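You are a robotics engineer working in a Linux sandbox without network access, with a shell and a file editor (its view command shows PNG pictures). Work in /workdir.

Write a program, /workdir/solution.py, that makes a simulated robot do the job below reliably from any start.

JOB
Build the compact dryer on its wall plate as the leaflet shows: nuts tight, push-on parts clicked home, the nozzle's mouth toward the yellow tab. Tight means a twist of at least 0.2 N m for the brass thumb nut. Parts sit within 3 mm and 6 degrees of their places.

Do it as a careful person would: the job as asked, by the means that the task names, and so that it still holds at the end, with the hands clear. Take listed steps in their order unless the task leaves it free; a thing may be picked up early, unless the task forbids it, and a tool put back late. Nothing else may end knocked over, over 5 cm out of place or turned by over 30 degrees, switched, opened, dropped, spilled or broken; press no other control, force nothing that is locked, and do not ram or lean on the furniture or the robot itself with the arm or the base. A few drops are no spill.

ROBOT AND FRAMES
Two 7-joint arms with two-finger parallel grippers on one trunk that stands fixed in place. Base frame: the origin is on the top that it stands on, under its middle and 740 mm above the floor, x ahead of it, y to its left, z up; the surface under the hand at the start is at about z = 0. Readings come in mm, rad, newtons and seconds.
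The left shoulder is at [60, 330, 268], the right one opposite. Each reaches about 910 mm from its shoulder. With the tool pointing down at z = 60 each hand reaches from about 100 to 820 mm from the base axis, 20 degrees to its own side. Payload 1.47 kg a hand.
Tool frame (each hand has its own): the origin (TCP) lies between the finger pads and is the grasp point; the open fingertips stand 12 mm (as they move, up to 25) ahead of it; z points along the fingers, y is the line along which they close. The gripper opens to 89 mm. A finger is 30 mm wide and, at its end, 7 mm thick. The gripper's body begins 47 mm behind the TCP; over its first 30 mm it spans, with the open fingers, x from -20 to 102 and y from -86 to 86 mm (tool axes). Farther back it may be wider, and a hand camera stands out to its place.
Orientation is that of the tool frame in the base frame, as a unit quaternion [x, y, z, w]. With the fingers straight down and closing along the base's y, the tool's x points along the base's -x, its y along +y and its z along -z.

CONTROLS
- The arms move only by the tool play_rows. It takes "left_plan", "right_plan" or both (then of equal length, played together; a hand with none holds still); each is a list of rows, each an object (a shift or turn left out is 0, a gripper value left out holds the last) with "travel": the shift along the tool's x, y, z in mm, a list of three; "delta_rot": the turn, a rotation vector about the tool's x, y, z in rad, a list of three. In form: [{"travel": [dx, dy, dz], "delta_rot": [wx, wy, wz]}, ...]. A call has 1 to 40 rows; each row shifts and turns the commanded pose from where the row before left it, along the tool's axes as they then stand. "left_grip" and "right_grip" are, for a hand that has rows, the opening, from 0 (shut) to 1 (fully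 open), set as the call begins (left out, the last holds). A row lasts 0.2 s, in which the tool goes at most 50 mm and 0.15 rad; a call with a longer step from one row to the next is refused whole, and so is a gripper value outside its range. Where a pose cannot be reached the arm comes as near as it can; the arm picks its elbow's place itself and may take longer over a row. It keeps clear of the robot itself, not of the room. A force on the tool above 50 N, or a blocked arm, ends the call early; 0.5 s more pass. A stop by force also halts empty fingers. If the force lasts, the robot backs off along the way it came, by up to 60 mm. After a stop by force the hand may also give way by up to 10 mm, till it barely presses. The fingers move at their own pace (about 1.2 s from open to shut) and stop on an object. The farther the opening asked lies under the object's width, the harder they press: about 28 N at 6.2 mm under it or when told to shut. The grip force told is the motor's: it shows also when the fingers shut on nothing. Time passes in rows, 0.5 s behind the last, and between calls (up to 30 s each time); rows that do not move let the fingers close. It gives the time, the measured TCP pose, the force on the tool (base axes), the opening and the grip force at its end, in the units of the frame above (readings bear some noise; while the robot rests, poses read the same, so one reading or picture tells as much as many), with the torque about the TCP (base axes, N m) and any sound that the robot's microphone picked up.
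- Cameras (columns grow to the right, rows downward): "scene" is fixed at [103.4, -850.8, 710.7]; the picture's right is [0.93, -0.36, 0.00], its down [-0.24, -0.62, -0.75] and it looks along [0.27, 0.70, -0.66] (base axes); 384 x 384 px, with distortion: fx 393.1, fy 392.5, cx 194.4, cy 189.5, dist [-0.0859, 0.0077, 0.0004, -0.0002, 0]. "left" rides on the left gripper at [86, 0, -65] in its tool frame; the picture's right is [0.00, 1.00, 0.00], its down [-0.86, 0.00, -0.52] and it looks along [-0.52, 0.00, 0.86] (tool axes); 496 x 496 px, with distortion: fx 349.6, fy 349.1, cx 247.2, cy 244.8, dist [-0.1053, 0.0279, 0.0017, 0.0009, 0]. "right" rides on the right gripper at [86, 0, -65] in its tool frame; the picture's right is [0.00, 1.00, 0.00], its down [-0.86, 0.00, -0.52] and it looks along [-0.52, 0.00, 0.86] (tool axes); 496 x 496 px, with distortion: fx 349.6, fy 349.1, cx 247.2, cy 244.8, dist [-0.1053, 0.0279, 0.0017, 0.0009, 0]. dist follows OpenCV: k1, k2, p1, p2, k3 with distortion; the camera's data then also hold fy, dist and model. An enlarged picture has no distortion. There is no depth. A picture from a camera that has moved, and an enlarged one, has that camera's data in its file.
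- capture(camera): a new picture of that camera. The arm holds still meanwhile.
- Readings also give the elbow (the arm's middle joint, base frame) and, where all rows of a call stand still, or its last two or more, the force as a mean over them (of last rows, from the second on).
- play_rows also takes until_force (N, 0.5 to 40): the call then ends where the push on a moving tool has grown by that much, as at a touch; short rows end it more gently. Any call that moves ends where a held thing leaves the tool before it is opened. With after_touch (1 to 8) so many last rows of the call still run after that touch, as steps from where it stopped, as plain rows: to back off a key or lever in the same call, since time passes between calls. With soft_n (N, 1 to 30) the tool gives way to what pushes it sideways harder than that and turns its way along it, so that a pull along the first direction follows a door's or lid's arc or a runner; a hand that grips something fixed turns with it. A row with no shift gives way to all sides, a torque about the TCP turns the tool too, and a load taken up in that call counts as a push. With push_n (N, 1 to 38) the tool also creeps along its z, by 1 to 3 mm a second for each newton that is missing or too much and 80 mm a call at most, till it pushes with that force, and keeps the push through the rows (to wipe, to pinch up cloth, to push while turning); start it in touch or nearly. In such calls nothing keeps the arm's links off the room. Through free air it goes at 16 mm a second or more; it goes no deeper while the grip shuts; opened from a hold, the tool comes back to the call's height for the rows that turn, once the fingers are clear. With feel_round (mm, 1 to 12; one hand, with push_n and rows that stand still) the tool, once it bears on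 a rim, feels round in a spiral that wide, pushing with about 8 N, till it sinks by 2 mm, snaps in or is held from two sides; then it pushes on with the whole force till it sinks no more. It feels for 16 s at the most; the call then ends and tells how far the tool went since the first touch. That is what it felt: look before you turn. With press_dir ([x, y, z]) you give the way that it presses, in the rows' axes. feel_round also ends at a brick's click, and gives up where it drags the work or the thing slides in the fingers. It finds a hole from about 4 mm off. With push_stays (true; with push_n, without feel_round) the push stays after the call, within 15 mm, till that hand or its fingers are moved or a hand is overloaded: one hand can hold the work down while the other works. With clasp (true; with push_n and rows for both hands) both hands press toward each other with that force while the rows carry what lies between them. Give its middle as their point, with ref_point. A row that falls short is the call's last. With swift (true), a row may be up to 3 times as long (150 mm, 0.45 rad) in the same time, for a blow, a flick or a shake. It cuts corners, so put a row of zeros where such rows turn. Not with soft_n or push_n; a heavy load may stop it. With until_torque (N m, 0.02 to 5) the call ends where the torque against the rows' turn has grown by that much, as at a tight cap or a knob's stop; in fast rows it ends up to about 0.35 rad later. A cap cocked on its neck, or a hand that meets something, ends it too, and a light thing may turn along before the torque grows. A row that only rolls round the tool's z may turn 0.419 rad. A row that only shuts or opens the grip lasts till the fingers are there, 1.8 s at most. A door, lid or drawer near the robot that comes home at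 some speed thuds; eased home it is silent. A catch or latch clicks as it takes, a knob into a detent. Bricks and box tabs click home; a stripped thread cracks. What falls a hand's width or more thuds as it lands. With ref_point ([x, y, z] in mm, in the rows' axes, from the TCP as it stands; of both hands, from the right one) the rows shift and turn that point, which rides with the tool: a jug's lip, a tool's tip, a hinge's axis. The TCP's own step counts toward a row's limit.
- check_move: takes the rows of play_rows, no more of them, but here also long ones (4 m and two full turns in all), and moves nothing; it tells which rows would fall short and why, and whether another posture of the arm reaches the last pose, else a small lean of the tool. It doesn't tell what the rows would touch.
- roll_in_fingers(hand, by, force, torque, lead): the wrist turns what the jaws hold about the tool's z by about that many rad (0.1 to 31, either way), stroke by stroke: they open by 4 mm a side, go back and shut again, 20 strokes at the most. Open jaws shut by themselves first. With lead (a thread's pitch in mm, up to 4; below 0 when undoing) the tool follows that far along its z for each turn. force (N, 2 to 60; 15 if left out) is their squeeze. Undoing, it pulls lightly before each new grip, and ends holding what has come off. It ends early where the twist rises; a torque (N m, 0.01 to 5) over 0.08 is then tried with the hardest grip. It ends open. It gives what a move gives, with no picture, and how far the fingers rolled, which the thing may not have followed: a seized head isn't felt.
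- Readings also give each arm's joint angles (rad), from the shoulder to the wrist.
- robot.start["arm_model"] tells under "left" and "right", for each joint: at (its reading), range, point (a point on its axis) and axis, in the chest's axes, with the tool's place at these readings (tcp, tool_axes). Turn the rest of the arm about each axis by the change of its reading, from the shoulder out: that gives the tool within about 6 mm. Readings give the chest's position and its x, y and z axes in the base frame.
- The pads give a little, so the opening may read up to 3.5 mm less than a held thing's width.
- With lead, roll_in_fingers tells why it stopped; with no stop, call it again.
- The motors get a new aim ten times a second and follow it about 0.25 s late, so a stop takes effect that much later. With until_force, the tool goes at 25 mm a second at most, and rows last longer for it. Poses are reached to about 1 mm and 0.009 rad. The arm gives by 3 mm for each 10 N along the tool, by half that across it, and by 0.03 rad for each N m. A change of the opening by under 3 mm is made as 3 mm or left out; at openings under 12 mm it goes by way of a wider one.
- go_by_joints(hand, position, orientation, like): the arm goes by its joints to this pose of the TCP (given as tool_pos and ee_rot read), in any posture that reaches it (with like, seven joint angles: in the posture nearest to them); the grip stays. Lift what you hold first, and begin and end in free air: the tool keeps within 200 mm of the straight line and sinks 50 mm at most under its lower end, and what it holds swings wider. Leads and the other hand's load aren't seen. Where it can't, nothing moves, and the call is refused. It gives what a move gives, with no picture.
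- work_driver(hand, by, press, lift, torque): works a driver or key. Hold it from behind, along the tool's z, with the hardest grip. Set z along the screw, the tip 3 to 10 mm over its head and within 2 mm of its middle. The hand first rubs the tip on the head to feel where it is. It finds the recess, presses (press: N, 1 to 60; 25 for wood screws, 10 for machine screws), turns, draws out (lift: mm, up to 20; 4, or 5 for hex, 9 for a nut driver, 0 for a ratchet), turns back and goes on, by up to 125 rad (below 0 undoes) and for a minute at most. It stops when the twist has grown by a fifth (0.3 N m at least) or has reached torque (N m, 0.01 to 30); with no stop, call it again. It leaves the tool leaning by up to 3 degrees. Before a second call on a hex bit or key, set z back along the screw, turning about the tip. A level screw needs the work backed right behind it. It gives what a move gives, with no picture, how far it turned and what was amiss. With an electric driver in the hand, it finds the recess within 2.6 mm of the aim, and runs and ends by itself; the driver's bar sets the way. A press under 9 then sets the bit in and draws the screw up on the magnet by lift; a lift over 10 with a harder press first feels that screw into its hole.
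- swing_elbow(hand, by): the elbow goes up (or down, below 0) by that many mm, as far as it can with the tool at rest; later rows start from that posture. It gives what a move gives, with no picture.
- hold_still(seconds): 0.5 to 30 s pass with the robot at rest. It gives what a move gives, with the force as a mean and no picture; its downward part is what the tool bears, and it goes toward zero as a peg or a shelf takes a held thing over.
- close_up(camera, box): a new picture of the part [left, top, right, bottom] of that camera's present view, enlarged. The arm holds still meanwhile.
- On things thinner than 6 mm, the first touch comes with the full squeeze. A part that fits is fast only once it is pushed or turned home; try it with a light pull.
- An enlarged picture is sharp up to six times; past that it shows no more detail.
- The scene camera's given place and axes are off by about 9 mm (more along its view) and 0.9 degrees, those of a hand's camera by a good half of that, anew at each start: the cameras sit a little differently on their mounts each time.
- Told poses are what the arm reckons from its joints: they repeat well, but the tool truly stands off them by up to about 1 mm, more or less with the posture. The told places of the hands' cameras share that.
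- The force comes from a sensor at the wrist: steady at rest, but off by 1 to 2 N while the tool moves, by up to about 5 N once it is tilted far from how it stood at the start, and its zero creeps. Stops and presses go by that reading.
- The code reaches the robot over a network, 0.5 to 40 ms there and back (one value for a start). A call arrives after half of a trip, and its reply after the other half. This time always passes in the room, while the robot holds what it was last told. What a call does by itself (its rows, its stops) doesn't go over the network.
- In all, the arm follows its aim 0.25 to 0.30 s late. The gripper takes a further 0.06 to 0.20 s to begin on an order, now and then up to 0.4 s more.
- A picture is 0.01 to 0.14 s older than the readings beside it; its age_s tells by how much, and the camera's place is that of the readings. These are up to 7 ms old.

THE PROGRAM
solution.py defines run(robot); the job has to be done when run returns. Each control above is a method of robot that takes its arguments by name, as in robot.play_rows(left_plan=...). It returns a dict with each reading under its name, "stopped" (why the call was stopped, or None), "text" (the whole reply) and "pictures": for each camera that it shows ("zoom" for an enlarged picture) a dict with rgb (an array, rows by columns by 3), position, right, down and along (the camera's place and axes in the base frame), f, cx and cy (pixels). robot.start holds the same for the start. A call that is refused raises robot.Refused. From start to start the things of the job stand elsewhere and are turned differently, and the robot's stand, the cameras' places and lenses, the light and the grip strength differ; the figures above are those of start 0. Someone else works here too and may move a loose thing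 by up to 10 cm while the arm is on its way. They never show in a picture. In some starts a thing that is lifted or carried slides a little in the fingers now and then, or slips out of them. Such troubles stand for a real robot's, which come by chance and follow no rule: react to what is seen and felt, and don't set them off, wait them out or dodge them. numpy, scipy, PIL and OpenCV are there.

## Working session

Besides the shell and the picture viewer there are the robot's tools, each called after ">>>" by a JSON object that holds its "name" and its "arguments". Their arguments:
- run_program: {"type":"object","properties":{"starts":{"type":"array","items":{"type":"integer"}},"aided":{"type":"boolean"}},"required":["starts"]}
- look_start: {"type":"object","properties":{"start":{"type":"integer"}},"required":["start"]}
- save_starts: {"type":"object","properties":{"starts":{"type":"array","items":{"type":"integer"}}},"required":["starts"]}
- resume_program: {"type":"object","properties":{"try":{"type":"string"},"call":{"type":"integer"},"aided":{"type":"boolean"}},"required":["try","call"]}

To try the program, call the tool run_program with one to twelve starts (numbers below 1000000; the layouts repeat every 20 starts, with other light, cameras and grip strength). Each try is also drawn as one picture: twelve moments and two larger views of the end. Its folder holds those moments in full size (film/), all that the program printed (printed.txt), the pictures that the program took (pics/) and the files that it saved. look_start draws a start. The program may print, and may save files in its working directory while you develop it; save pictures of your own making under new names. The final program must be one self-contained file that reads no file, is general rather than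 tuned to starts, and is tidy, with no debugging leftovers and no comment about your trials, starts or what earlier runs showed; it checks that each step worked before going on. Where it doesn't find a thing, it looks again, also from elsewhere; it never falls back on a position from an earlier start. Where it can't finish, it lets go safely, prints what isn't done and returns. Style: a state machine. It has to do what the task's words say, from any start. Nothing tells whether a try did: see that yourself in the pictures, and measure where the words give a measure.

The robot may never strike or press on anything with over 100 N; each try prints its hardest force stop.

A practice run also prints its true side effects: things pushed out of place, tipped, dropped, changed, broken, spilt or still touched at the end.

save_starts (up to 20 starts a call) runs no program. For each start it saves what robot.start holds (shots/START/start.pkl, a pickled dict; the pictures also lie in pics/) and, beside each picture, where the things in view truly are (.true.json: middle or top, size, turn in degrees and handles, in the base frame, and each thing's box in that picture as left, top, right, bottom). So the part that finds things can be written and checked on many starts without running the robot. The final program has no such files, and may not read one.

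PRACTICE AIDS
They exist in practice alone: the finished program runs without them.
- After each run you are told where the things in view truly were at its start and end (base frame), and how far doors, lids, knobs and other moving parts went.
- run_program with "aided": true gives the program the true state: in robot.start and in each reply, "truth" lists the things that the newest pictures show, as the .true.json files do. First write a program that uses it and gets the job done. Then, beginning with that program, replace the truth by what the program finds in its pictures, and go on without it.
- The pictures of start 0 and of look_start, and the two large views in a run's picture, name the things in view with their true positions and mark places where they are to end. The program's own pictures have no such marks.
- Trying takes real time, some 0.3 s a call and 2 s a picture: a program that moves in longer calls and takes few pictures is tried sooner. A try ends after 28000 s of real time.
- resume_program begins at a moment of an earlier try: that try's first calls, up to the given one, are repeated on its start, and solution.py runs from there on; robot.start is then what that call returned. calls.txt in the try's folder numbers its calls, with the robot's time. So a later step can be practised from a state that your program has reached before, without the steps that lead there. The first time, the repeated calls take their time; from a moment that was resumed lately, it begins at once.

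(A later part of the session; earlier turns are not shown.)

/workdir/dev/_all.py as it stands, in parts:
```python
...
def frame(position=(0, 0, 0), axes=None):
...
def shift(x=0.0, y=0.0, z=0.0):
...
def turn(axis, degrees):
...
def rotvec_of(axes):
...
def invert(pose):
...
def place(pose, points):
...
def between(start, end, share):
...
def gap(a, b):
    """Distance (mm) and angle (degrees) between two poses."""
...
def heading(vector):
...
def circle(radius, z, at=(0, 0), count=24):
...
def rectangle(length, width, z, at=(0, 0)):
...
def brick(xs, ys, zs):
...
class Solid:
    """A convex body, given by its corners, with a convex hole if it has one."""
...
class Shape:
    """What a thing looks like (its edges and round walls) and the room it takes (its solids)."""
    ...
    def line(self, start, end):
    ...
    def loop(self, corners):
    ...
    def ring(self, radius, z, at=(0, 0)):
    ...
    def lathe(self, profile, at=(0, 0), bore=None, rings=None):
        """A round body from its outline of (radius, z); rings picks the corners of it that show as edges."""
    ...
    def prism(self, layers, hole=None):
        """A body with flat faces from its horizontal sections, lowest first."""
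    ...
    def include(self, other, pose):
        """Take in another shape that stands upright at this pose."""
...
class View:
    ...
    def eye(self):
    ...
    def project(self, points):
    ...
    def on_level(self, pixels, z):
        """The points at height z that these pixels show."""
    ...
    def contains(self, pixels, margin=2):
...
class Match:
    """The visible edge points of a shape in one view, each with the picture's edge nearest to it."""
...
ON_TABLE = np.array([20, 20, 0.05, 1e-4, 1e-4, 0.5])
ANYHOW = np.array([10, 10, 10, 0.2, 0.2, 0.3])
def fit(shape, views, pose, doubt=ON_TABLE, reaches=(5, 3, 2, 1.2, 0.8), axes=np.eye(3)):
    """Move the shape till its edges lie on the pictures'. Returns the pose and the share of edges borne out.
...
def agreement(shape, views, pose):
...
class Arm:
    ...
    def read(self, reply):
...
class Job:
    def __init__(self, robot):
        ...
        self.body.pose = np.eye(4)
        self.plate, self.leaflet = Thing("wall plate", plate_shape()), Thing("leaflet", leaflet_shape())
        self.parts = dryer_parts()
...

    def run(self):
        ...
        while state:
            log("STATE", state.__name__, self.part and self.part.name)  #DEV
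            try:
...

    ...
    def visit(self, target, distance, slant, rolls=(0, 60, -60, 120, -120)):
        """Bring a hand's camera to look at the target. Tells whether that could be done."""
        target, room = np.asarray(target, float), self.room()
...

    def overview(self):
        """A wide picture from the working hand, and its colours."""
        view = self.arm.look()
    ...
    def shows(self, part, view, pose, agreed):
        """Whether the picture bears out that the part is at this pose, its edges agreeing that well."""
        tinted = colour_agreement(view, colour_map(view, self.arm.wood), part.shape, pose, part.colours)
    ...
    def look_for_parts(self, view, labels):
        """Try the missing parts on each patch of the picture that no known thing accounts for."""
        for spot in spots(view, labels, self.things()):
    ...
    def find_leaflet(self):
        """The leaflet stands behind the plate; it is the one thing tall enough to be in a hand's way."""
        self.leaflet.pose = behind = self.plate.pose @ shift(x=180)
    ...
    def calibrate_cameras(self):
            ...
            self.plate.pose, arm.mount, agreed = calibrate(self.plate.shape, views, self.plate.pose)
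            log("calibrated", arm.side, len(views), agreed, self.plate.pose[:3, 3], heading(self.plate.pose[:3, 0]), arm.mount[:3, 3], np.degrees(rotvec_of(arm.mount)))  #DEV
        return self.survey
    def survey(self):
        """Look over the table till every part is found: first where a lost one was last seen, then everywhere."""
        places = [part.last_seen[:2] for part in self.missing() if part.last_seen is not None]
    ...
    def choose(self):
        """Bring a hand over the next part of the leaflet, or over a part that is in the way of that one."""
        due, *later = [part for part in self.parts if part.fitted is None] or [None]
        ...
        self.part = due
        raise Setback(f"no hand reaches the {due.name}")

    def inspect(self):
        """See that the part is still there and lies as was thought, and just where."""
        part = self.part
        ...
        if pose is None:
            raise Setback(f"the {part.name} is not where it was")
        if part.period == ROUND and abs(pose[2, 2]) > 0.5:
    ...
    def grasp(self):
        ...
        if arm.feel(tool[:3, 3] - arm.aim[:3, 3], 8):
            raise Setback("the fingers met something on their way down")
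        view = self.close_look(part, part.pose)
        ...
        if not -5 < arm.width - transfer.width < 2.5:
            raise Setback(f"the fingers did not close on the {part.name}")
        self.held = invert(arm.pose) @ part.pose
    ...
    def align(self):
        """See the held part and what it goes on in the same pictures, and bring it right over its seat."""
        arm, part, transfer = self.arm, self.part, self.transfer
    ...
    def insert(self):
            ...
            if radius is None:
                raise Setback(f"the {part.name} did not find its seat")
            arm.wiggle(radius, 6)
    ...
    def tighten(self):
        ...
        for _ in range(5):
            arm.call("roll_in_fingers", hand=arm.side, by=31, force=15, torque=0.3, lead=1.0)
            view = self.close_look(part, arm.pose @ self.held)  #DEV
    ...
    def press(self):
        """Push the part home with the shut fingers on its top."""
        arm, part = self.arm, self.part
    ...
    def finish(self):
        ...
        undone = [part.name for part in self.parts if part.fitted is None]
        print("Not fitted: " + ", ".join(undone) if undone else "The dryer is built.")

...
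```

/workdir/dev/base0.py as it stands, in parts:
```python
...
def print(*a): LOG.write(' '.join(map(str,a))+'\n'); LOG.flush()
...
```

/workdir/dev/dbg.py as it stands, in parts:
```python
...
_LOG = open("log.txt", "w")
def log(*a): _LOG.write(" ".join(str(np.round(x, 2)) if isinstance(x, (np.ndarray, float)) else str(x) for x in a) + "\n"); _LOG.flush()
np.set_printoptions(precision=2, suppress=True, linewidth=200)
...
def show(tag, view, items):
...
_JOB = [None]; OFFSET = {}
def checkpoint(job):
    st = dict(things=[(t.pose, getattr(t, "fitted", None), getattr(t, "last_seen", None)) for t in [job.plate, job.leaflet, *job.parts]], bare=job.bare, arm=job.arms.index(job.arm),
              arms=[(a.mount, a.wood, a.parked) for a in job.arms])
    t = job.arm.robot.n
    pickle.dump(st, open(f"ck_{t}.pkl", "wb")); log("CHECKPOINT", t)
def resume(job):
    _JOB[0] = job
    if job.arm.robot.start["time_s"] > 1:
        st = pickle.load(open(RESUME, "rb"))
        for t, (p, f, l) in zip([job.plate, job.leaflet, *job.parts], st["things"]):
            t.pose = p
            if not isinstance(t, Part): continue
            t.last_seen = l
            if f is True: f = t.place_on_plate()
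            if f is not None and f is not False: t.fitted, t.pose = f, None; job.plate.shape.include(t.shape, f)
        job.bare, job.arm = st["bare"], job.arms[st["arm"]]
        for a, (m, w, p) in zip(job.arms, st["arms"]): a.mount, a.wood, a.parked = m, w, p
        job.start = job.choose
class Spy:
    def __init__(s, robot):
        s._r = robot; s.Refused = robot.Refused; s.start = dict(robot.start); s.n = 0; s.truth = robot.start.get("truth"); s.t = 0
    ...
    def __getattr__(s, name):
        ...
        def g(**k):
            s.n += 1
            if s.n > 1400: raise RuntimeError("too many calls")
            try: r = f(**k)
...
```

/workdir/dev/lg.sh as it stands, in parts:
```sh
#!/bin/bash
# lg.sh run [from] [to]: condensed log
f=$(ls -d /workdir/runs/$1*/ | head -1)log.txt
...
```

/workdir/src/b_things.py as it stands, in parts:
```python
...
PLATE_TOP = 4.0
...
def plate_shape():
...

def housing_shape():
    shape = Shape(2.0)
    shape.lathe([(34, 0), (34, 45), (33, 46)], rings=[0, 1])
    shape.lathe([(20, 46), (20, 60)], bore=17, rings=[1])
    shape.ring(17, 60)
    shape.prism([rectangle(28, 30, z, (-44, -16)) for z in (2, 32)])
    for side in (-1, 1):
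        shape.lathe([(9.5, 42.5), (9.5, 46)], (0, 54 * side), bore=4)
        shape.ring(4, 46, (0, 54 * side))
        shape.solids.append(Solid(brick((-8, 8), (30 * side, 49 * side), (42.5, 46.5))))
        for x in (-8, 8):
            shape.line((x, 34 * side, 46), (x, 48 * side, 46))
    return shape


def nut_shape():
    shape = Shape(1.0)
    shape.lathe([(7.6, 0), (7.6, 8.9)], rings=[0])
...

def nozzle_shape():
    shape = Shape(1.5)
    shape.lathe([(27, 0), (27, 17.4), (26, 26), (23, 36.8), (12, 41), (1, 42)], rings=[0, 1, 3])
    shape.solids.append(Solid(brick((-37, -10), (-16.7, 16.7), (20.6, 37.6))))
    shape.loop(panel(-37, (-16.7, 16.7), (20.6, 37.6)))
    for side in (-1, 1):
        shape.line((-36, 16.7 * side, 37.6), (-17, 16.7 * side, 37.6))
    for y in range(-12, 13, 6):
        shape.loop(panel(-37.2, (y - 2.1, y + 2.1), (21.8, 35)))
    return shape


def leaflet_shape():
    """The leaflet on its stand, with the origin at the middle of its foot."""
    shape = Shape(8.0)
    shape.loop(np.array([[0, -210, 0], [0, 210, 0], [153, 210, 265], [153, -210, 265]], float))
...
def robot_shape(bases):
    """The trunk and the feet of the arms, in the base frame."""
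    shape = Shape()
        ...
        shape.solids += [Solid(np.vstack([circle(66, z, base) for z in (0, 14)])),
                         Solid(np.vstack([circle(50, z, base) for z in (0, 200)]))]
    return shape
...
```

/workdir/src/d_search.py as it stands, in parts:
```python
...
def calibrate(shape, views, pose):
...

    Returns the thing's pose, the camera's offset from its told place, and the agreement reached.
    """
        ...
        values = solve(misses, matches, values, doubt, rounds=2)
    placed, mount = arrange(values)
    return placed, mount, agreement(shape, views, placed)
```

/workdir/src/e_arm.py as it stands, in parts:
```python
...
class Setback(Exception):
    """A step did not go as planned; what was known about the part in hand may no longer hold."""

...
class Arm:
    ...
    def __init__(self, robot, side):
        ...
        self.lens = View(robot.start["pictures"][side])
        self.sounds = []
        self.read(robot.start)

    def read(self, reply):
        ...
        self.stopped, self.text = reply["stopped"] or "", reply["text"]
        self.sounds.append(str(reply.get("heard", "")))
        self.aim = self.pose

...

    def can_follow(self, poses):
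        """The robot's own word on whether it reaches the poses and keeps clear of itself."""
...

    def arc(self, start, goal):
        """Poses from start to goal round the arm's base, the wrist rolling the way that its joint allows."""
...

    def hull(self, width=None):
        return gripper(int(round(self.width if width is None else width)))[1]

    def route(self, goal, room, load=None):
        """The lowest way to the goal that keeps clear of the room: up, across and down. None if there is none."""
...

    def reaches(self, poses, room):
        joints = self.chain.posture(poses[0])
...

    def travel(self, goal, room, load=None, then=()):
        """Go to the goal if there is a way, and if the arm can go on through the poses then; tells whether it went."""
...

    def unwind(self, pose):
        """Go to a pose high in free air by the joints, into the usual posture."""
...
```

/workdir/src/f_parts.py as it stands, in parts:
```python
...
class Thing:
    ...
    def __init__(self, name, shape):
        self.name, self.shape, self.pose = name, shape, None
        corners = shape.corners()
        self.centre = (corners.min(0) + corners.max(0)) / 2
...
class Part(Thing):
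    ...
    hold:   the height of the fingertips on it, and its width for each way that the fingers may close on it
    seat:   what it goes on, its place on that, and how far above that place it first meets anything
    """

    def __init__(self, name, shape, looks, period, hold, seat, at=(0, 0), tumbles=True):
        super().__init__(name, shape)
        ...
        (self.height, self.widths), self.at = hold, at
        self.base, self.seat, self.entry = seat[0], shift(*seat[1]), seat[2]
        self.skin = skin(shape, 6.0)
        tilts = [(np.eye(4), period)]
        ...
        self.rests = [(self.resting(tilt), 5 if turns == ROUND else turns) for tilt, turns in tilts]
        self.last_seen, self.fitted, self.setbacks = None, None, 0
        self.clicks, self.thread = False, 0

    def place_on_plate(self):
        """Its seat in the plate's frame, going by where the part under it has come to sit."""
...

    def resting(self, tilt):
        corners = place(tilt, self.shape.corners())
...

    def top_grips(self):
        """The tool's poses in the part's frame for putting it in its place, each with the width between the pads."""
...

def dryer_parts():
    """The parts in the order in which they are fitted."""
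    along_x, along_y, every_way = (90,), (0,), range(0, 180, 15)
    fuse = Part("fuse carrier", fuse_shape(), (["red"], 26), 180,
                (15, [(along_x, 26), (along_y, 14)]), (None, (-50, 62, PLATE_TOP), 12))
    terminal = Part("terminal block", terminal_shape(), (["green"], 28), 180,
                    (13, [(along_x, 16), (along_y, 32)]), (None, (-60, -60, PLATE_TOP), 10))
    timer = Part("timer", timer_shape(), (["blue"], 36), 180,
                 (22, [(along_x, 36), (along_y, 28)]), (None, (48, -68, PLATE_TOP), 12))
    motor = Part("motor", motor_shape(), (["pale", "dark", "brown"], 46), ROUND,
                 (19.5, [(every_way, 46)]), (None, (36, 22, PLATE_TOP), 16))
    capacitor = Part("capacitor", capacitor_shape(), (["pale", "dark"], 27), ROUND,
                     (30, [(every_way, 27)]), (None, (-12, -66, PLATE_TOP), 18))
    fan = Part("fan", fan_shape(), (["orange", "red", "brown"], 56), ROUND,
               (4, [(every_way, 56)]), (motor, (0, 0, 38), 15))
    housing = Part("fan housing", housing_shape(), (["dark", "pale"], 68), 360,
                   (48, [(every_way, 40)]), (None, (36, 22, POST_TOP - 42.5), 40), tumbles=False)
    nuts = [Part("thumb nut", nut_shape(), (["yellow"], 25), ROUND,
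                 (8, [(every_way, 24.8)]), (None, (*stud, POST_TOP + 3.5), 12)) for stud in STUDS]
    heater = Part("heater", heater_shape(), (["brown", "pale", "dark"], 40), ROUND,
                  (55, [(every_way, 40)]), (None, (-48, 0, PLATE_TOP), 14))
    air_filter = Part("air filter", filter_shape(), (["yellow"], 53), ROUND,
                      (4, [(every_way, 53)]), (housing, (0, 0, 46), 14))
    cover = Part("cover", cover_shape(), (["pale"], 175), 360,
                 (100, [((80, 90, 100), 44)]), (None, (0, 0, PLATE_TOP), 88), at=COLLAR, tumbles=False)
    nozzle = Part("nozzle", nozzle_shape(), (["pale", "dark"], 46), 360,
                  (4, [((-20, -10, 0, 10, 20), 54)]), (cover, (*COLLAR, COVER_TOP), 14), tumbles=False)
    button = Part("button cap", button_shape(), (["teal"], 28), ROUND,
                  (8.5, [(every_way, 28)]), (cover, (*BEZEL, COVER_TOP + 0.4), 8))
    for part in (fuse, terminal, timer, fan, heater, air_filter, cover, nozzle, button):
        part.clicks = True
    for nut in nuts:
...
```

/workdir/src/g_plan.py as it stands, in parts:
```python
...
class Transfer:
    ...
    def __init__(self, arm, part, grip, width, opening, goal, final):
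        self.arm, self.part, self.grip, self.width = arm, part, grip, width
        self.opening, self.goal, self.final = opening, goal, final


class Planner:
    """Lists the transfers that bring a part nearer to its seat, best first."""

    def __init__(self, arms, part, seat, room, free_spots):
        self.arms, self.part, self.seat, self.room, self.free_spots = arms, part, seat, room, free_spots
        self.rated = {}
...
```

View /workdir/pics/a.png

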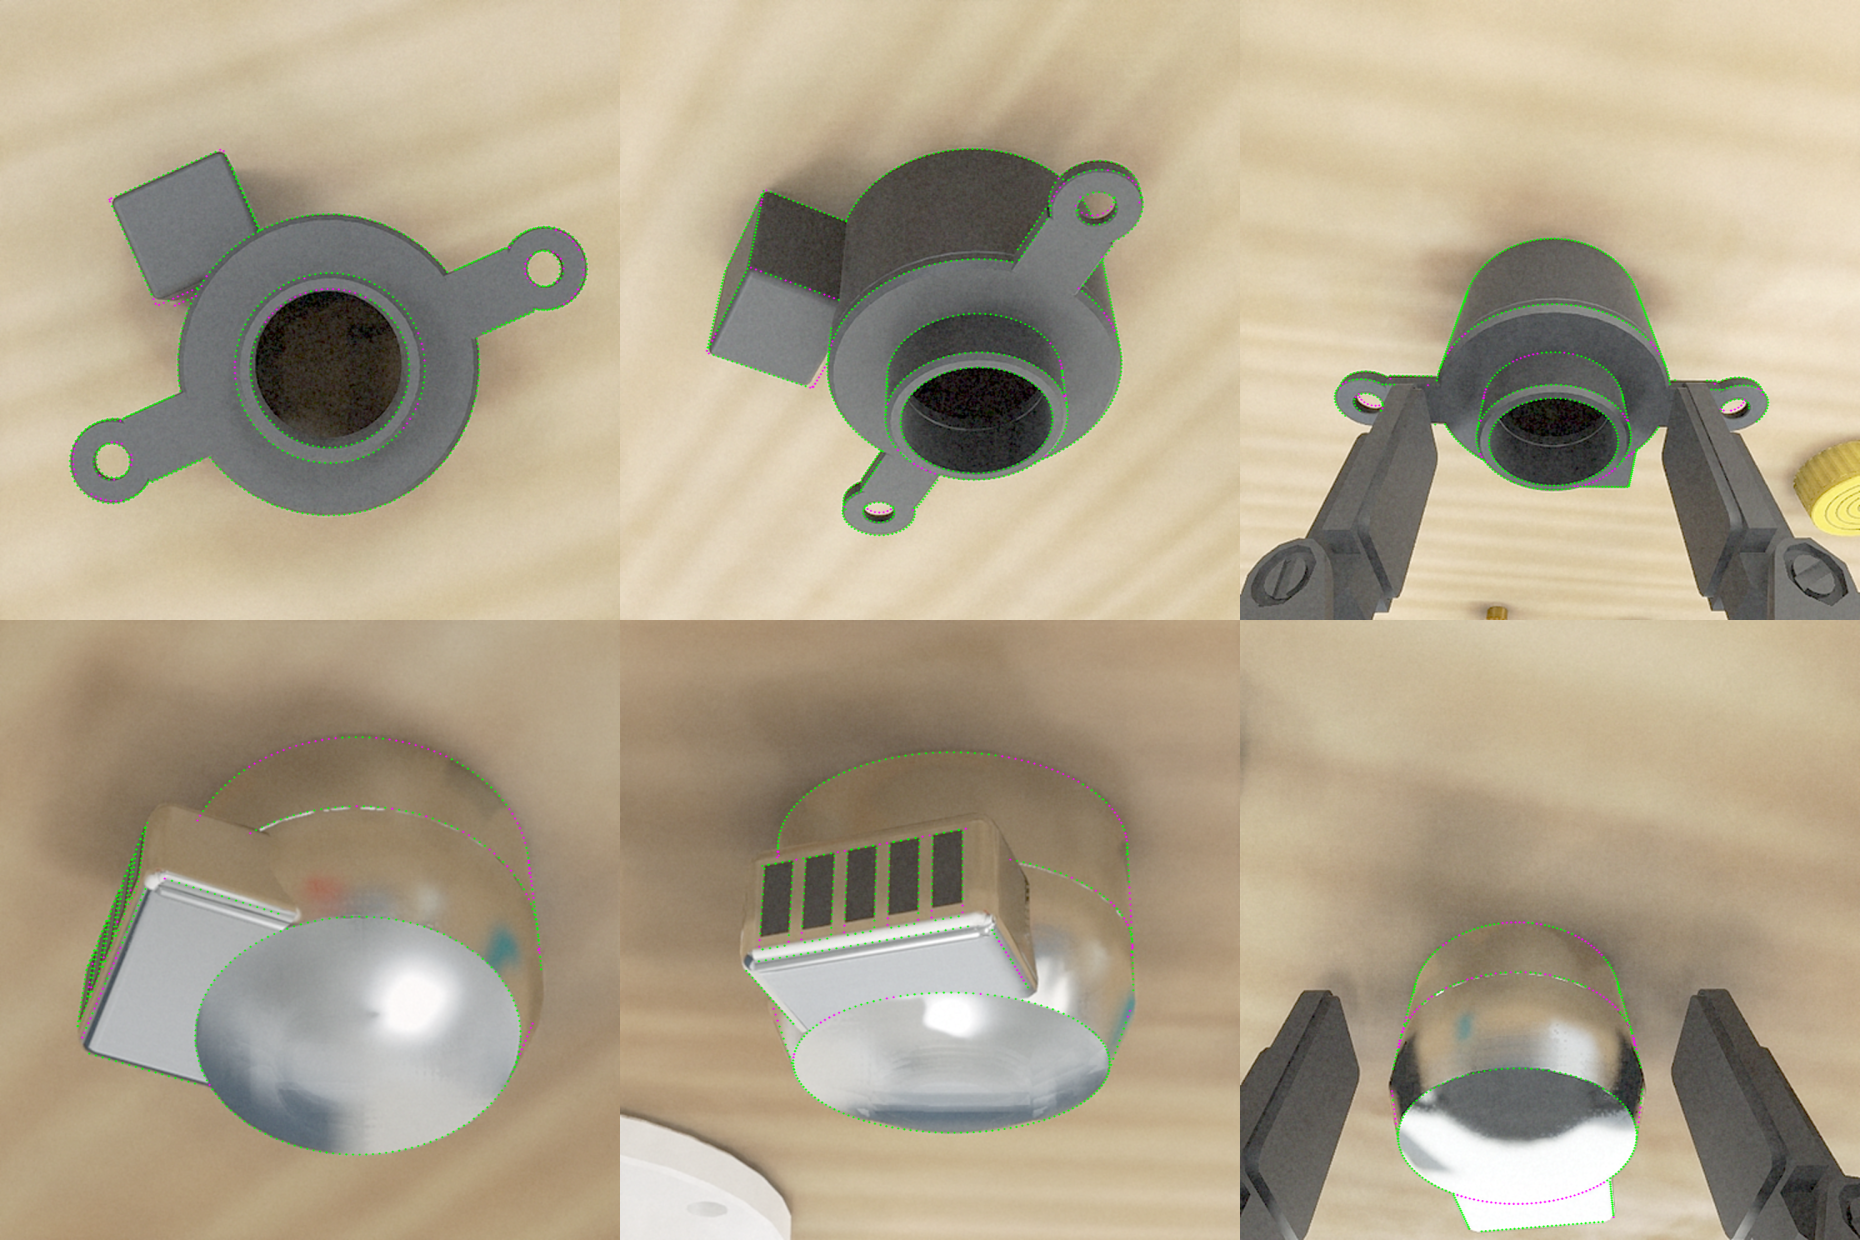

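```bash
cd /workdir; python3 - <<'EOF'
import re
s=open('src/b_things.py').read()
a=s.index("def housing_shape"); b=s.index("def nut_shape")
s=s[:a]+'''def housing_shape():
    shape = Shape(1.8)
    shape.lathe([(34.45, 0), (34.45, 44.4), (33, 45.8)], rings=[0, 1])
    shape.lathe([(20.5, 46), (20.5, 58.8), (19.5, 59.8)], bore=17, rings=[0, 1])
    shape.ring(17.05, 59.8)
    shape.prism([rectangle(28, 29.7, z, (-43, -17.1)) for z in (1, 32.4)])
    for side in (-1, 1):
        shape.lathe([(9.5, 42.3), (9.5, 45.7)], (0, 54 * side), bore=4.1)
        shape.solids.append(Solid(brick((-8, 8), (30 * side, 49 * side), (42.3, 45.9))))
        for z in (42.3, 45.8):
            shape.ring(4.1, z, (0, 54 * side))
            for x in (-8, 8):
                shape.line((x, 35 * side, z), (x, 48 * side, z))
    return shape


'''+s[b:]
a=s.index("def nozzle_shape"); b=s.index("def leaflet_shape")
s=s[:a]+'''def nozzle_shape():
    shape = Shape(1.5)
    shape.lathe([(27.05, 0), (27.05, 17.4), (26.9, 26), (23, 36.8), (12, 41), (1, 42)], rings=[0, 1, 3])
    shape.solids.append(Solid(brick((-37, -10), (-17.2, 17.2), (20, 35.7))))
    shape.spacing = 1.0
    shape.line((-36.4, -15, 36), (-36.4, 15, 36))
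    for side in (-1, 1):
        shape.line((-35, 17.15 * side, 36), (-17, 17.15 * side, 36))
    shape.spacing = 2.0
    for y in range(-12, 13, 6):
        shape.loop(panel(-37.3, (y - 2.1, y + 2.1), (21.7, 34.9)))
    return shape


'''+s[b:]
open('src/b_things.py','w').write(s)
EOF
for d in runs/010_start2* runs/01[1-7]*; do echo $d $(stat -c %y $d/calls.txt | cut -c12-19) $(ls -tr $d/pics | head -1 | xargs -I{} stat -c %y $d/pics/{} | cut -c12-19) $(wc -l < $d/calls.txt) $(ls $d/pics/*.png | wc -l) $(tail -1 $d/calls.txt | cut -c1-60); done; W=170 dev/lg.sh 017 | tail -150 | grep -v "^shows\|^hold loose" | tail -100
```

```text
runs/010_start20 00:00:00 00:00:00 42 25 42 41.2 s play_rows
runs/010_start21 00:00:00 00:00:00 25 11 25 39.3 s play_rows
runs/010_start22 00:00:00 00:00:00 63 30 63 72.1 s play_rows
runs/010_start23 00:00:00 00:00:00 63 30 63 72.8 s play_rows
runs/010_start24 00:00:00 00:00:00 63 30 63 72.9 s play_rows
runs/010_start25 00:00:00 00:00:00 41 24 41 39.8 s play_rows
runs/010_start26 00:00:00 00:00:00 60 29 60 71.3 s play_rows
runs/010_start27 00:00:00 00:00:00 37 23 37 35.3 s play_rows
runs/010_start28 00:00:00 00:00:00 63 30 63 72.5 s play_rows
runs/010_start29 00:00:00 00:00:00 63 30 63 72.0 s play_rows
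runs/011_start0 00:00:00 00:00:00 97 53 97 123.8 s play_rows
runs/012_start0 00:00:00 00:00:00 116 9 116 137.2 s close_up
runs/013_start0 00:00:00 4514 0 4514 7290.2 s close_up
runs/014_start0 00:00:00 00:00:00 525 91 525 999.6 s play_rows
runs/015_start0 00:00:00 00:00:00 425 39 425 957.1 s capture
runs/016_start0 00:00:00 00:00:00 331 1 331 516.0 s play_rows
runs/017_start0 00:00:00 00:00:00 569 70 569 1193.5 s check_move
grasp off [ 0.11 -0.01 -0.76]
hold firm 0.94 [0.05 0.44 0.01] [ 0.01 -0.01 -0.92]
  #420 t797.5 play l plan=7 until_force=2.5 [224.6, -262.1, 32.4] F [-0.5, 1.4, 2.0] w 24.9 stopped in row 7 (left hand): FORCE
transfer thumb nut left True 24.8 50.8 pick [-74.83 611.41  32.98  -4.54   0.     0.  ] put [-37.69 431.06 104.2  -22.21   0.    -0.  ] [401.25  66.59  71.23]
inspect 1.01 0.0
grasp off [ 0.18  0.75 -1.71]
hold firm 0.93 [-0.3   0.64  0.06] [ 0.08 -0.35  0.03]
base 0.6 [-0.31 -1.22  0.07] -0.05 [365.21 -10.67   1.09]
  #436 t818.6 play l plan=10 until_force=4 [402.4, 65.0, 113.9] F [-0.5, 1.2, -0.1] w 24.9 stopped in row 5 (left hand): FORCE
touch 10.97 [-0.5  1.2 -0.1] [0.26 0.22]
  #437 t822.0 play l plan=14 push_n=6 [401.7, 64.8, 109.4] F [-4.7, 3.7, 5.9] w 24.3 
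felt 0.8 6.47 [-4.7  3.7  5.9] [-0.44  0.02]
  #438 t823.1 play l plan=5 until_force=4 [401.7, 64.9, 109.4] F [-1.3, 0.9, 0.8] w 24.3 stopped in row 3 (left hand): FORCE
touch 6.47 [-1.3  0.9  0.8] [-0.44  0.12]
  #439 t886.6 roll l by=31 force=15 torque=0.3 lead=1.0 [400.9, 66.1, 106.0] F [-0.3, 0.5, 0.1] w 37.2 fingers rolled: 17.977 | strokes: 7
nut 0.94 [0.5  0.26 3.63] 3.07
  #441 t948.9 roll l by=31 force=15 torque=0.3 lead=1.0 [401.4, 66.2, 102.9] F [-0.5, 0.7, 0.0] w 37.2 fingers rolled: 15.708 | strokes: 6
nut 0.95 [0.5  0.33 1.12] -0.03
  #443 t985.0 roll l by=31 force=15 torque=0.3 lead=1.0 [401.5, 66.6, 101.6] F [-0.4, 0.7, 0.2] w 36.5 fingers rolled: 5.393 | strokes: 4 | stopped: the twist at the wris
nut 0.92 [0.18 0.05 0.24] -1.31
base 0.65 [-0.03 -0.07 -0.55] -0.34 [364.95 -10.79   0.71]
verify 0.87 [0.34 0.01 0.87] [0.65 0.76 0.01]
CHECKPOINT 449
transfer heater left False 40.0 66.0 pick [-19.33 403.63  28.9   39.35   0.61  -0.74] put [-19.1  419.39  50.27 -38.05   0.38   0.48] [451.47 200.36   0.  ]
inspect 1.57 0.31
grasp off [-0.4   0.54  0.04]
hold firm 0.84 [ 1.03  0.16 -0.08] [-0.    0.39  0.73]
  #462 t1013.2 play l plan=7 until_force=2.5 [455.9, 193.2, 51.5] F [-0.6, 1.2, 2.2] w 40.1 stopped in row 6 (left hand): FORCE
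transfer heater left True 40 66 pick [-18.34 412.41  78.76  -8.82   0.    -0.  ] put [-53.   426.02  83.13  52.66   0.    -0.01] [316.92 -10.48   4.37]
inspect 1.13 0.0
grasp off [ 1.26  0.16 -0.79]
hold firm 0.82 [-0.65  0.53  0.31] [ 0.01 -0.13  0.  ]
base 0.61 [1.1  0.39 0.2 ] -0.22 [366.05 -10.28   0.89]
hold firm 0.78 [ 0.17  0.18 -0.25] [0.01 0.01 0.01]
base 0.64 [-0.08 -0.34  0.47] -0.2 [365.96 -10.59   1.3 ]
  #481 t1034.2 play l plan=11 until_force=4 [315.7, -9.5, 92.9] F [0.1, -0.1, -0.5] w 40.1 stopped in row 6 (left hand): FORCE
touch 9.74 [ 0.1 -0.1 -0.5] [ 0.14 -0.9 ]
  #482 t1037.5 play l plan=14 push_n=6 [316.4, -9.2, 84.1] F [-0.1, 0.8, 5.7] w 40.1 
felt 0.8 0.94 [-0.1  0.8  5.7] [ 0.84 -0.6 ]
  #483 t1038.6 play l plan=2 until_force=4 [316.3, -9.1, 84.2] F [1.0, -0.7, 1.4] w 40.1 stopped in row 2 (left hand): FORCE
touch 1.04 [ 1.  -0.7  1.4] [ 0.74 -0.5 ]
  #484 t1040.6 play l plan=7 until_force=18 [317.1, -9.5, 82.7] F [3.0, -2.3, -2.8] w 40.1 heard: snap | stopped in row 7 (left hand): FORCE
pushed -0.46 [ 3.  -2.3 -2.8] [ 1.54 -0.9 ]
base 0.65 [-0.12  0.12 -0.16] -0.28 [365.84 -10.53   1.08]
verify 0.91 [-0.29 -0.02 -0.13] [ 0.01  0.2  -0.01]
CHECKPOINT 489
transfer air filter right True 53 79 pick [-32.96 339.94  25.84   0.43  -0.    -0.  ] put [ 44.96 482.67  97.21  -0.24  -0.    -0.  ] [401.64  11.21  71.37]
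inspect 1.32 0.0
grasp off [0.72 0.17 0.85]
hold firm 0.73 [ 0.41 -0.03 -0.02] [ 0.   -0.17  0.  ]
base 0.65 [-0.51  1.74 -0.17] -0.01 [365.3   -8.96   0.97]
  #505 t1076.4 play r plan=11 until_force=4 [399.5, 12.3, 98.2] F [-0.1, 0.1, 1.3] w 52.8 stopped in row 11 (right hand): FORCE
touch 0.15 [-0.1  0.1  1.3] [-0.41  0.22]
  #506 t1078.6 play r plan=7 until_force=18 [399.6, 12.4, 98.1] F [-0.7, -0.3, 2.2] w 52.8 stopped in row 7 (right hand): FORCE
pushed 0.05 [-0.7 -0.3  2.2] [-0.31  0.32]
base 0.74 [ 0.04 -0.11 -0.19] -0.0 [365.34  -9.1    0.79]
verify 0.81 [-0.81  0.72 -0.16] [-0.06  0.44 -0.04]
  #515 t1089.8 play r plan=17 until_force=4 [400.9, 13.1, 113.4] F [-0.5, -0.2, 1.8] w 0.0 stopped in row 10 (right hand): FORCE
press 4 -0.1
  #516 t1091.5 play r plan=17 until_force=12 [400.9, 13.1, 113.3] F [-0.7, -0.4, 2.4] w 0.0 stopped in row 6 (right hand): FORCE
press 12 -0.2
  #517 t1093.8 play r plan=17 until_force=20 [400.9, 13.1, 113.3] F [-0.9, -0.9, 3.3] w 0.0 stopped in row 9 (right hand): FORCE
press 20 -0.2
  #518 t1096.6 play r plan=17 until_force=28 [401.0, 13.3, 112.2] F [-1.1, -1.2, 3.6] w 0.0 heard: snap | stopped in row 11 (right hand): FORCE
press 28 -1.3
  #519 t1099.9 play r plan=17 until_force=38 [401.0, 13.3, 112.1] F [-1.7, -1.5, 4.7] w 0.0 stopped in row 14 (right hand): FORCE
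press 38 -1.4
base 0.74 [ 0.01  0.2  -0.02] 0.03 [365.36  -8.92   0.77]
verify 0.82 [-0.68  0.71 -0.91] [0.25 0.17 0.  ]
CHECKPOINT 523
transfer cover left True 44 70 pick [  5.02 382.17 123.4  -69.79   0.     0.  ] put [-53.06 424.34 128.08 -26.91   0.    -0.  ] [365.35  -8.93   4.77]
inspect 1.29 0.08
grasp off [0.51 0.52 0.96]
hold firm 0.55 [-1.16  1.13  0.2 ] [-0.04 -0.33 -0.37]
base 0.0 [ 0.42 -4.11  0.  ] 0.03 [365.78 -13.03   0.77]
  #539 t1140.8 play l plan=8 until_force=4 [317.0, -9.8, 129.4] F [0.2, 0.6, -2.0] w 45.2 stopped in row 8 (left hand): FORCE
touch 0.08 [ 0.2  0.6 -2. ] [ 0.85 -0.68]
  #540 t1143.0 play l plan=7 until_force=18 [317.4, -10.1, 129.2] F [-1.3, -0.6, -0.8] w 45.2 stopped in row 7 (left hand): FORCE
pushed -0.33 [-1.3 -0.6 -0.8] [ 1.25 -0.98]
base 0.0 [-2.7   2.75 -0.  ] 0.03 [362.67  -6.18   0.77]
verify 0.65 [ 0.33 -2.42  0.55] [-0.13  0.23 -0.88]
  #549 t1154.3 play l plan=17 until_force=4 [365.4, -9.2, 125.8] F [-0.4, 0.8, 1.1] w 0.0 stopped in row 9 (left hand): FORCE
press 4 -1.47
  #550 t1155.9 play l plan=17 until_force=12 [365.6, -9.4, 125.8] F [-0.2, 1.3, 1.5] w 0.0 stopped in row 5 (left hand): FORCE
press 12 -1.47
  #551 t1158.1 play l plan=17 until_force=20 [366.4, -10.1, 124.9] F [-0.4, 0.8, 0.3] w 0.0 heard: snap | stopped in row 8 (left hand): FORCE
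press 20 -2.37
  #552 t1160.4 play l plan=17 until_force=28 [366.0, -8.9, 124.4] F [-0.6, 1.0, 1.3] w 0.0 stopped in row 9 (left hand): FORCE
press 28 -2.87
  #553 t1163.2 play l plan=17 until_force=38 [366.1, -9.1, 124.3] F [-0.8, 1.0, 1.7] w 0.0 stopped in row 11 (left hand): FORCE
press 38 -2.97
base 0.0 [ 2.93 -2.18  0.  ] 0.03 [368.29 -11.1    0.77]
verify 0.63 [-0.18 -0.37 -1.87] [-0.05  0.69 -0.87]
CHECKPOINT 557
transfer nozzle right True 54 80 pick [ 75.13 582.12  25.66 114.29   0.     0.  ] put [ 51.52 409.86 128.3  -61.49  -0.    -0.  ] [315.1   -9.03 102.64]
inspect 1.43 1.13
grasp off [-0.9   0.24 -1.11]
  #569 check: right hand would fall short: row 2, 3, 4, 5 (row 2: the arm would meet the other arm; short by 8.0 mm and 0.0 rad; another posture of the arm reaches the la
SETBACK there is no way to carry the nozzle
SETBACK still heldls: cannot access 'runs/013_start0/pics/*.png': No such file or directory
```

```bash
cd /workdir; cp -r src dev/src_v1; python3 - <<'EOF'
# ---- things
s=open('src/b_things.py').read()
s=s.replace("Solid(np.vstack([circle(50, z, base) for z in (0, 200)]))]","Solid(np.vstack([circle(58, z, base) for z in (0, 400)]))]")
s=s.replace('"""The trunk and the feet of the arms, in the base frame."""','"""The trunk and the upright parts of the arms, in the base frame."""')
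open('src/b_things.py','w').write(s)

# ---- arm
s=open('src/e_arm.py').read()
a=s.index("    def can_follow"); b=s.index("    def arc(")
s=s[:a]+'''    def can_follow(self, legs):
        """The robot's own word on whether it gets through these lists of poses and keeps clear of itself."""
        poses = [pose for leg in legs for pose in leg[::-1][::(len(leg) - 1) // 17 + 1][::-1]]
        try:
            return "short" not in self.robot.check_move(**{f"{self.side}_plan": rows_through(self.pose, poses)})["text"]
        except self.robot.Refused:
            return False

'''+s[b:]
a=s.index("    def route("); b=s.index("    def reaches(")
s=s[:a]+'''    def route(self, start, goal, room, hull):
        """The lowest way to the goal on which the hull keeps clear of the room: up, across and down. Else None."""
        ends = [min(12, room.clearance(place(pose, hull))) for pose in (start, goal)]
        if not ends[1]:
            return None
        for level in (62, 35, 95, 130, 170, 220, 280, 350):
            above = [shift(z=max(0, level - place(pose, hull)[:, 2].min())) @ pose for pose in (start, goal)]
            legs = [(straight(start, above[0]), ends[0]),
                    (self.arc(*above), 12 if gap(*above)[0] > 40 else min(12, max(2, min(ends)))),
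                    (straight(above[1], goal), ends[1])]
            if all(not margin or room.clear(place(between(a, b, share), hull), margin)
                   for poses, margin in legs for a, b in zip(poses[:1] + poses, poses) for share in (0.5, 1)):
                poses = [pose for leg, _ in legs for pose in leg]
                if self.reaches(poses, room):
                    return [b for a, b in zip([start] + poses, poses) if max(gap(a, b)) > 0.05] or [goal]
        return None

'''+s[b:]
a=s.index("    def travel("); b=s.index("    def unwind(")
s=s[:a]+'''    def travel(self, poses, then=()):
        """Follow a route if the arm can, and if it can go on through the legs then; tells whether it went."""
        if poses is None or not self.can_follow([poses, *then]):
            return False
        self.parked = False
        self.follow(poses)
        self.raise_elbow()
        return True

'''+s[b:]
s=s.replace('''    def hull(self, width=None):
        return gripper(int(round(self.width if width is None else width)))[1]
''','''    def hull(self, width=None, load=()):
        """Points all over the gripper at this opening, and over its load, in the tool's frame."""
        return np.vstack([gripper(int(round(self.width if width is None else width)))[1], np.reshape(load, (-1, 3))])
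''')
s=s.replace('''        self.sounds = []
''','''        self.heard_snap = False
''').replace('''        self.sounds.append(str(reply.get("heard", "")))
''','''        self.heard_snap |= "snap" in str(reply.get("heard"))
''')
s=s.replace('"""A step did not go as planned; what was known about the part in hand may no longer hold."""','"""A step did not go as planned."""')
open('src/e_arm.py','w').write(s)

# ---- parts
s=open('src/f_parts.py').read()
s=s.replace('''        self.name, self.shape, self.pose = name, shape, None
''','''        self.name, self.shape = name, shape
        self.pose, self.last_seen = None, None
''')
s=s.replace('''    seat:   what it goes on, its place on that, and how far above that place it first meets anything
''','''    seat:   what it goes on, its place on that, and how far above that place it first meets anything
    click:  for a push-on part, the height of the face that takes the push
    thread: for a nut, how far it has to run down its stud
''')
s=s.replace("hold, seat, at=(0, 0), tumbles=True):","hold, seat, click=None, thread=0.0, at=(0, 0), tumbles=True):")
s=s.replace('''        self.last_seen, self.fitted, self.setbacks = None, None, 0
        self.clicks, self.thread = False, 0
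''','''        self.click, self.thread = click, thread
        self.hides_plate = self.girth > 150
        self.fitted, self.fast = False, False
''')
a=s.index("    def place_on_plate"); b=s.index("    def resting")
s=s[:a]+s[b:]
s=s.replace('''        self.base, self.seat, self.entry = seat[0], shift(*seat[1]), seat[2]
''','''        base, spot, self.entry = seat
        self.seat = shift(*spot) if base is None else base.seat @ shift(*spot)
''')
s=s.replace('''    def top_grips''','''    def on_table(self):
        return place(self.pose, self.shape.corners())[:, 2].min() < 2.5

    def top_grips''')
a=s.index("def dryer_parts")
s=s[:a]+'''def dryer_parts():
    """The parts in the order in which they are fitted."""
    along_x, along_y, every_way = (90,), (0,), range(0, 180, 15)
    fuse = Part("fuse carrier", fuse_shape(), (["red"], 26), 180,
                (15, [(along_x, 26), (along_y, 14)]), (None, (-50, 62, PLATE_TOP), 12), click=32)
    terminal = Part("terminal block", terminal_shape(), (["green"], 28), 180,
                    (13, [(along_x, 16), (along_y, 32)]), (None, (-60, -60, PLATE_TOP), 10), click=28)
    timer = Part("timer", timer_shape(), (["blue"], 36), 180,
                 (22, [(along_x, 36), (along_y, 28)]), (None, (48, -68, PLATE_TOP), 12), click=42)
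    motor = Part("motor", motor_shape(), (["pale", "dark", "brown"], 46), ROUND,
                 (19.5, [(every_way, 46)]), (None, (36, 22, PLATE_TOP), 16))
    capacitor = Part("capacitor", capacitor_shape(), (["pale", "dark"], 27), ROUND,
                     (30, [(every_way, 27)]), (None, (-12, -66, PLATE_TOP), 18))
    fan = Part("fan", fan_shape(), (["orange", "red", "brown"], 56), ROUND,
               (4, [(every_way, 56)]), (motor, (0, 0, 38), 15), click=15.6)
    housing = Part("fan housing", housing_shape(), (["dark", "pale"], 68), 360,
                   (48, [(every_way, 41)]), (None, (36, 22, POST_TOP - 42.4), 40), tumbles=False)
    nuts = [Part("thumb nut", nut_shape(), (["yellow"], 25), ROUND,
                 (8, [(every_way, 24.8)]), (None, (*stud, POST_TOP + 3.5), 12), thread=6.2) for stud in STUDS]
    heater = Part("heater", heater_shape(), (["brown", "pale", "dark"], 40), ROUND,
                  (55, [(every_way, 40)]), (None, (-48, 0, PLATE_TOP), 14), click=78)
    air_filter = Part("air filter", filter_shape(), (["yellow"], 53), ROUND,
                      (4, [(every_way, 53)]), (housing, (0, 0, 45.5), 15), click=18)
    cover = Part("cover", cover_shape(), (["pale"], 175), 360, (99, [((80, 90, 100), 46)]),
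                 (None, (0, 0, PLATE_TOP), 88), click=COVER_TOP, at=COLLAR, tumbles=False)
    button = Part("button cap", button_shape(), (["teal"], 28), ROUND,
                  (10, [(every_way, 28)]), (cover, (*BEZEL, 98), 8), click=18.4)
    nozzle = Part("nozzle", nozzle_shape(), (["pale", "dark"], 46), 360, (13, [((-10, 0, 10), 54)]),
                  (cover, (*COLLAR, COVER_TOP), 16), click=42, tumbles=False)
    return [fuse, terminal, timer, motor, capacitor, fan, housing, *nuts, heater, air_filter, cover, button, nozzle]
'''
open('src/f_parts.py','w').write(s)

# ---- planner
s=open('src/g_plan.py').read()
s=s.replace('''        self.opening, self.goal, self.final = opening, goal, final
''','''        self.opening, self.goal, self.final = opening, goal, final
        self.origin, self.tries = part.pose, 0

    def carrying(self, start, held, room):
        """The route on which the tool, from the start on, carries the part to just above the goal. Else None."""
        above = shift(z=self.part.entry + 10 if self.final else 15) @ self.goal @ invert(held)
        return self.arm.route(start, above, room, self.arm.hull(self.width, place(held, self.part.skin)))
''')
open('src/g_plan.py','w').write(s)
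EOF
cat > src/h_job.py <<'EOF'

# ---------------------------------------------------------------------------
# What is known of the table, and how the hands look at it
# ---------------------------------------------------------------------------

SURVEY_HEIGHT = 520
SURVEY_SPOTS = [(340, 165), (340, -165), (340, 495), (340, -495), (200, 0), (500, 330), (500, -330), (480, 0),
                (220, 560), (220, -560), (480, 600), (480, -600), (230, 200), (230, -200)]
# How far a fit may shift along, and turn about, each axis (mm and rad).
IN_HAND = np.array([3, 0.3, 0.15, 0.002, 0.01, 0.03])
SLIPPED = np.array([4, 0.3, 4, 0.01, 0.2, 0.1])
NEARBY = np.array([2, 2, 1, 0.001, 0.001, 0.02])
SEATED = np.array([0.7, 0.7, 2, 0.01, 0.01, 0.03])


class Workplace:
    """The two arms, of which one works while the other waits aside, and the things on the table."""

    def __init__(self, robot):
        self.arms = [Arm(robot, side) for side in ("left", "right")]
        self.arm = self.arms[0]
        self.body = Thing("robot", robot_shape([arm.chain.base for arm in self.arms]))
        self.body.pose = np.eye(4)
        self.plate, self.leaflet = Thing("wall plate", plate_shape()), Thing("leaflet", leaflet_shape())
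        self.parts = dryer_parts()
        self.bare = set()
        self.plate_seen_by = None

    def things(self, *ignored):
        return [(thing.shape, thing.pose) for thing in (self.body, self.plate, self.leaflet, *self.parts)
                if thing.pose is not None and thing not in ignored]

    def room(self, *ignored):
        return Room(self.things(*ignored))

    def missing(self):
        return [part for part in self.parts if part.pose is None and not part.fitted]

    def free_spots(self, part):
        """Bare spots of the table within easy reach, those with the most room for the part first."""
        room, middle, rated = self.room(part), self.plate.pose[:3, 3], []
        distances = cv2.distanceTransform(np.uint8(room.heights(2) < 2), cv2.DIST_L2, 3)
        for cell in self.bare:
            spot = np.array([*cell, 0.0])
            if 170 < spot[0] < 480 and np.linalg.norm(spot - middle) < 400:
                space = distances[tuple((spot[:2] - Room.CORNER).astype(int))]
                rated.append((min(space, 130) - 0.1 * np.linalg.norm(spot - middle), space, spot))
        spots = []
        for _, space, spot in sorted(rated, key=lambda entry: -entry[0]):
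            if space > 50 and len(spots) < 10 and all(np.linalg.norm(spot - other) > 60 for other in spots):
                spots.append(spot)
        return spots

    def travel(self, arm, goal, room, then=()):
        """Bring an empty hand to the goal, the other one out of its way first. Tells whether that could be done."""
        poses = arm.route(arm.aim, goal, room, arm.hull())
        if poses is None:
            return False
        if arm is not self.arm and not self.arm.parked:
            self.park()
        self.arm = arm
        return arm.travel(poses, then)

    def park(self):
        arm = self.arm
        if not self.travel(arm, arm.chain.aside, self.room()):
            arm.move(shift(z=max(0, 300 - arm.pose[2, 3])) @ arm.pose)
            arm.unwind(arm.chain.aside)
        elif abs(arm.joints[2]) > 1:
            arm.unwind(arm.chain.aside)
        arm.parked = True

    def visit(self, target, distance, slant, rolls=(0, 60, -60, 120, -120)):
        """Bring a hand's camera to look at the target. Tells whether that could be done."""
        target, room = np.asarray(target, float), self.room()
        effort = {arm: np.linalg.norm(target[:2] - arm.chain.base) - 120 * (arm is self.arm) for arm in self.arms}
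        for arm, roll in itertools.product(sorted(self.arms, key=effort.get), rolls):
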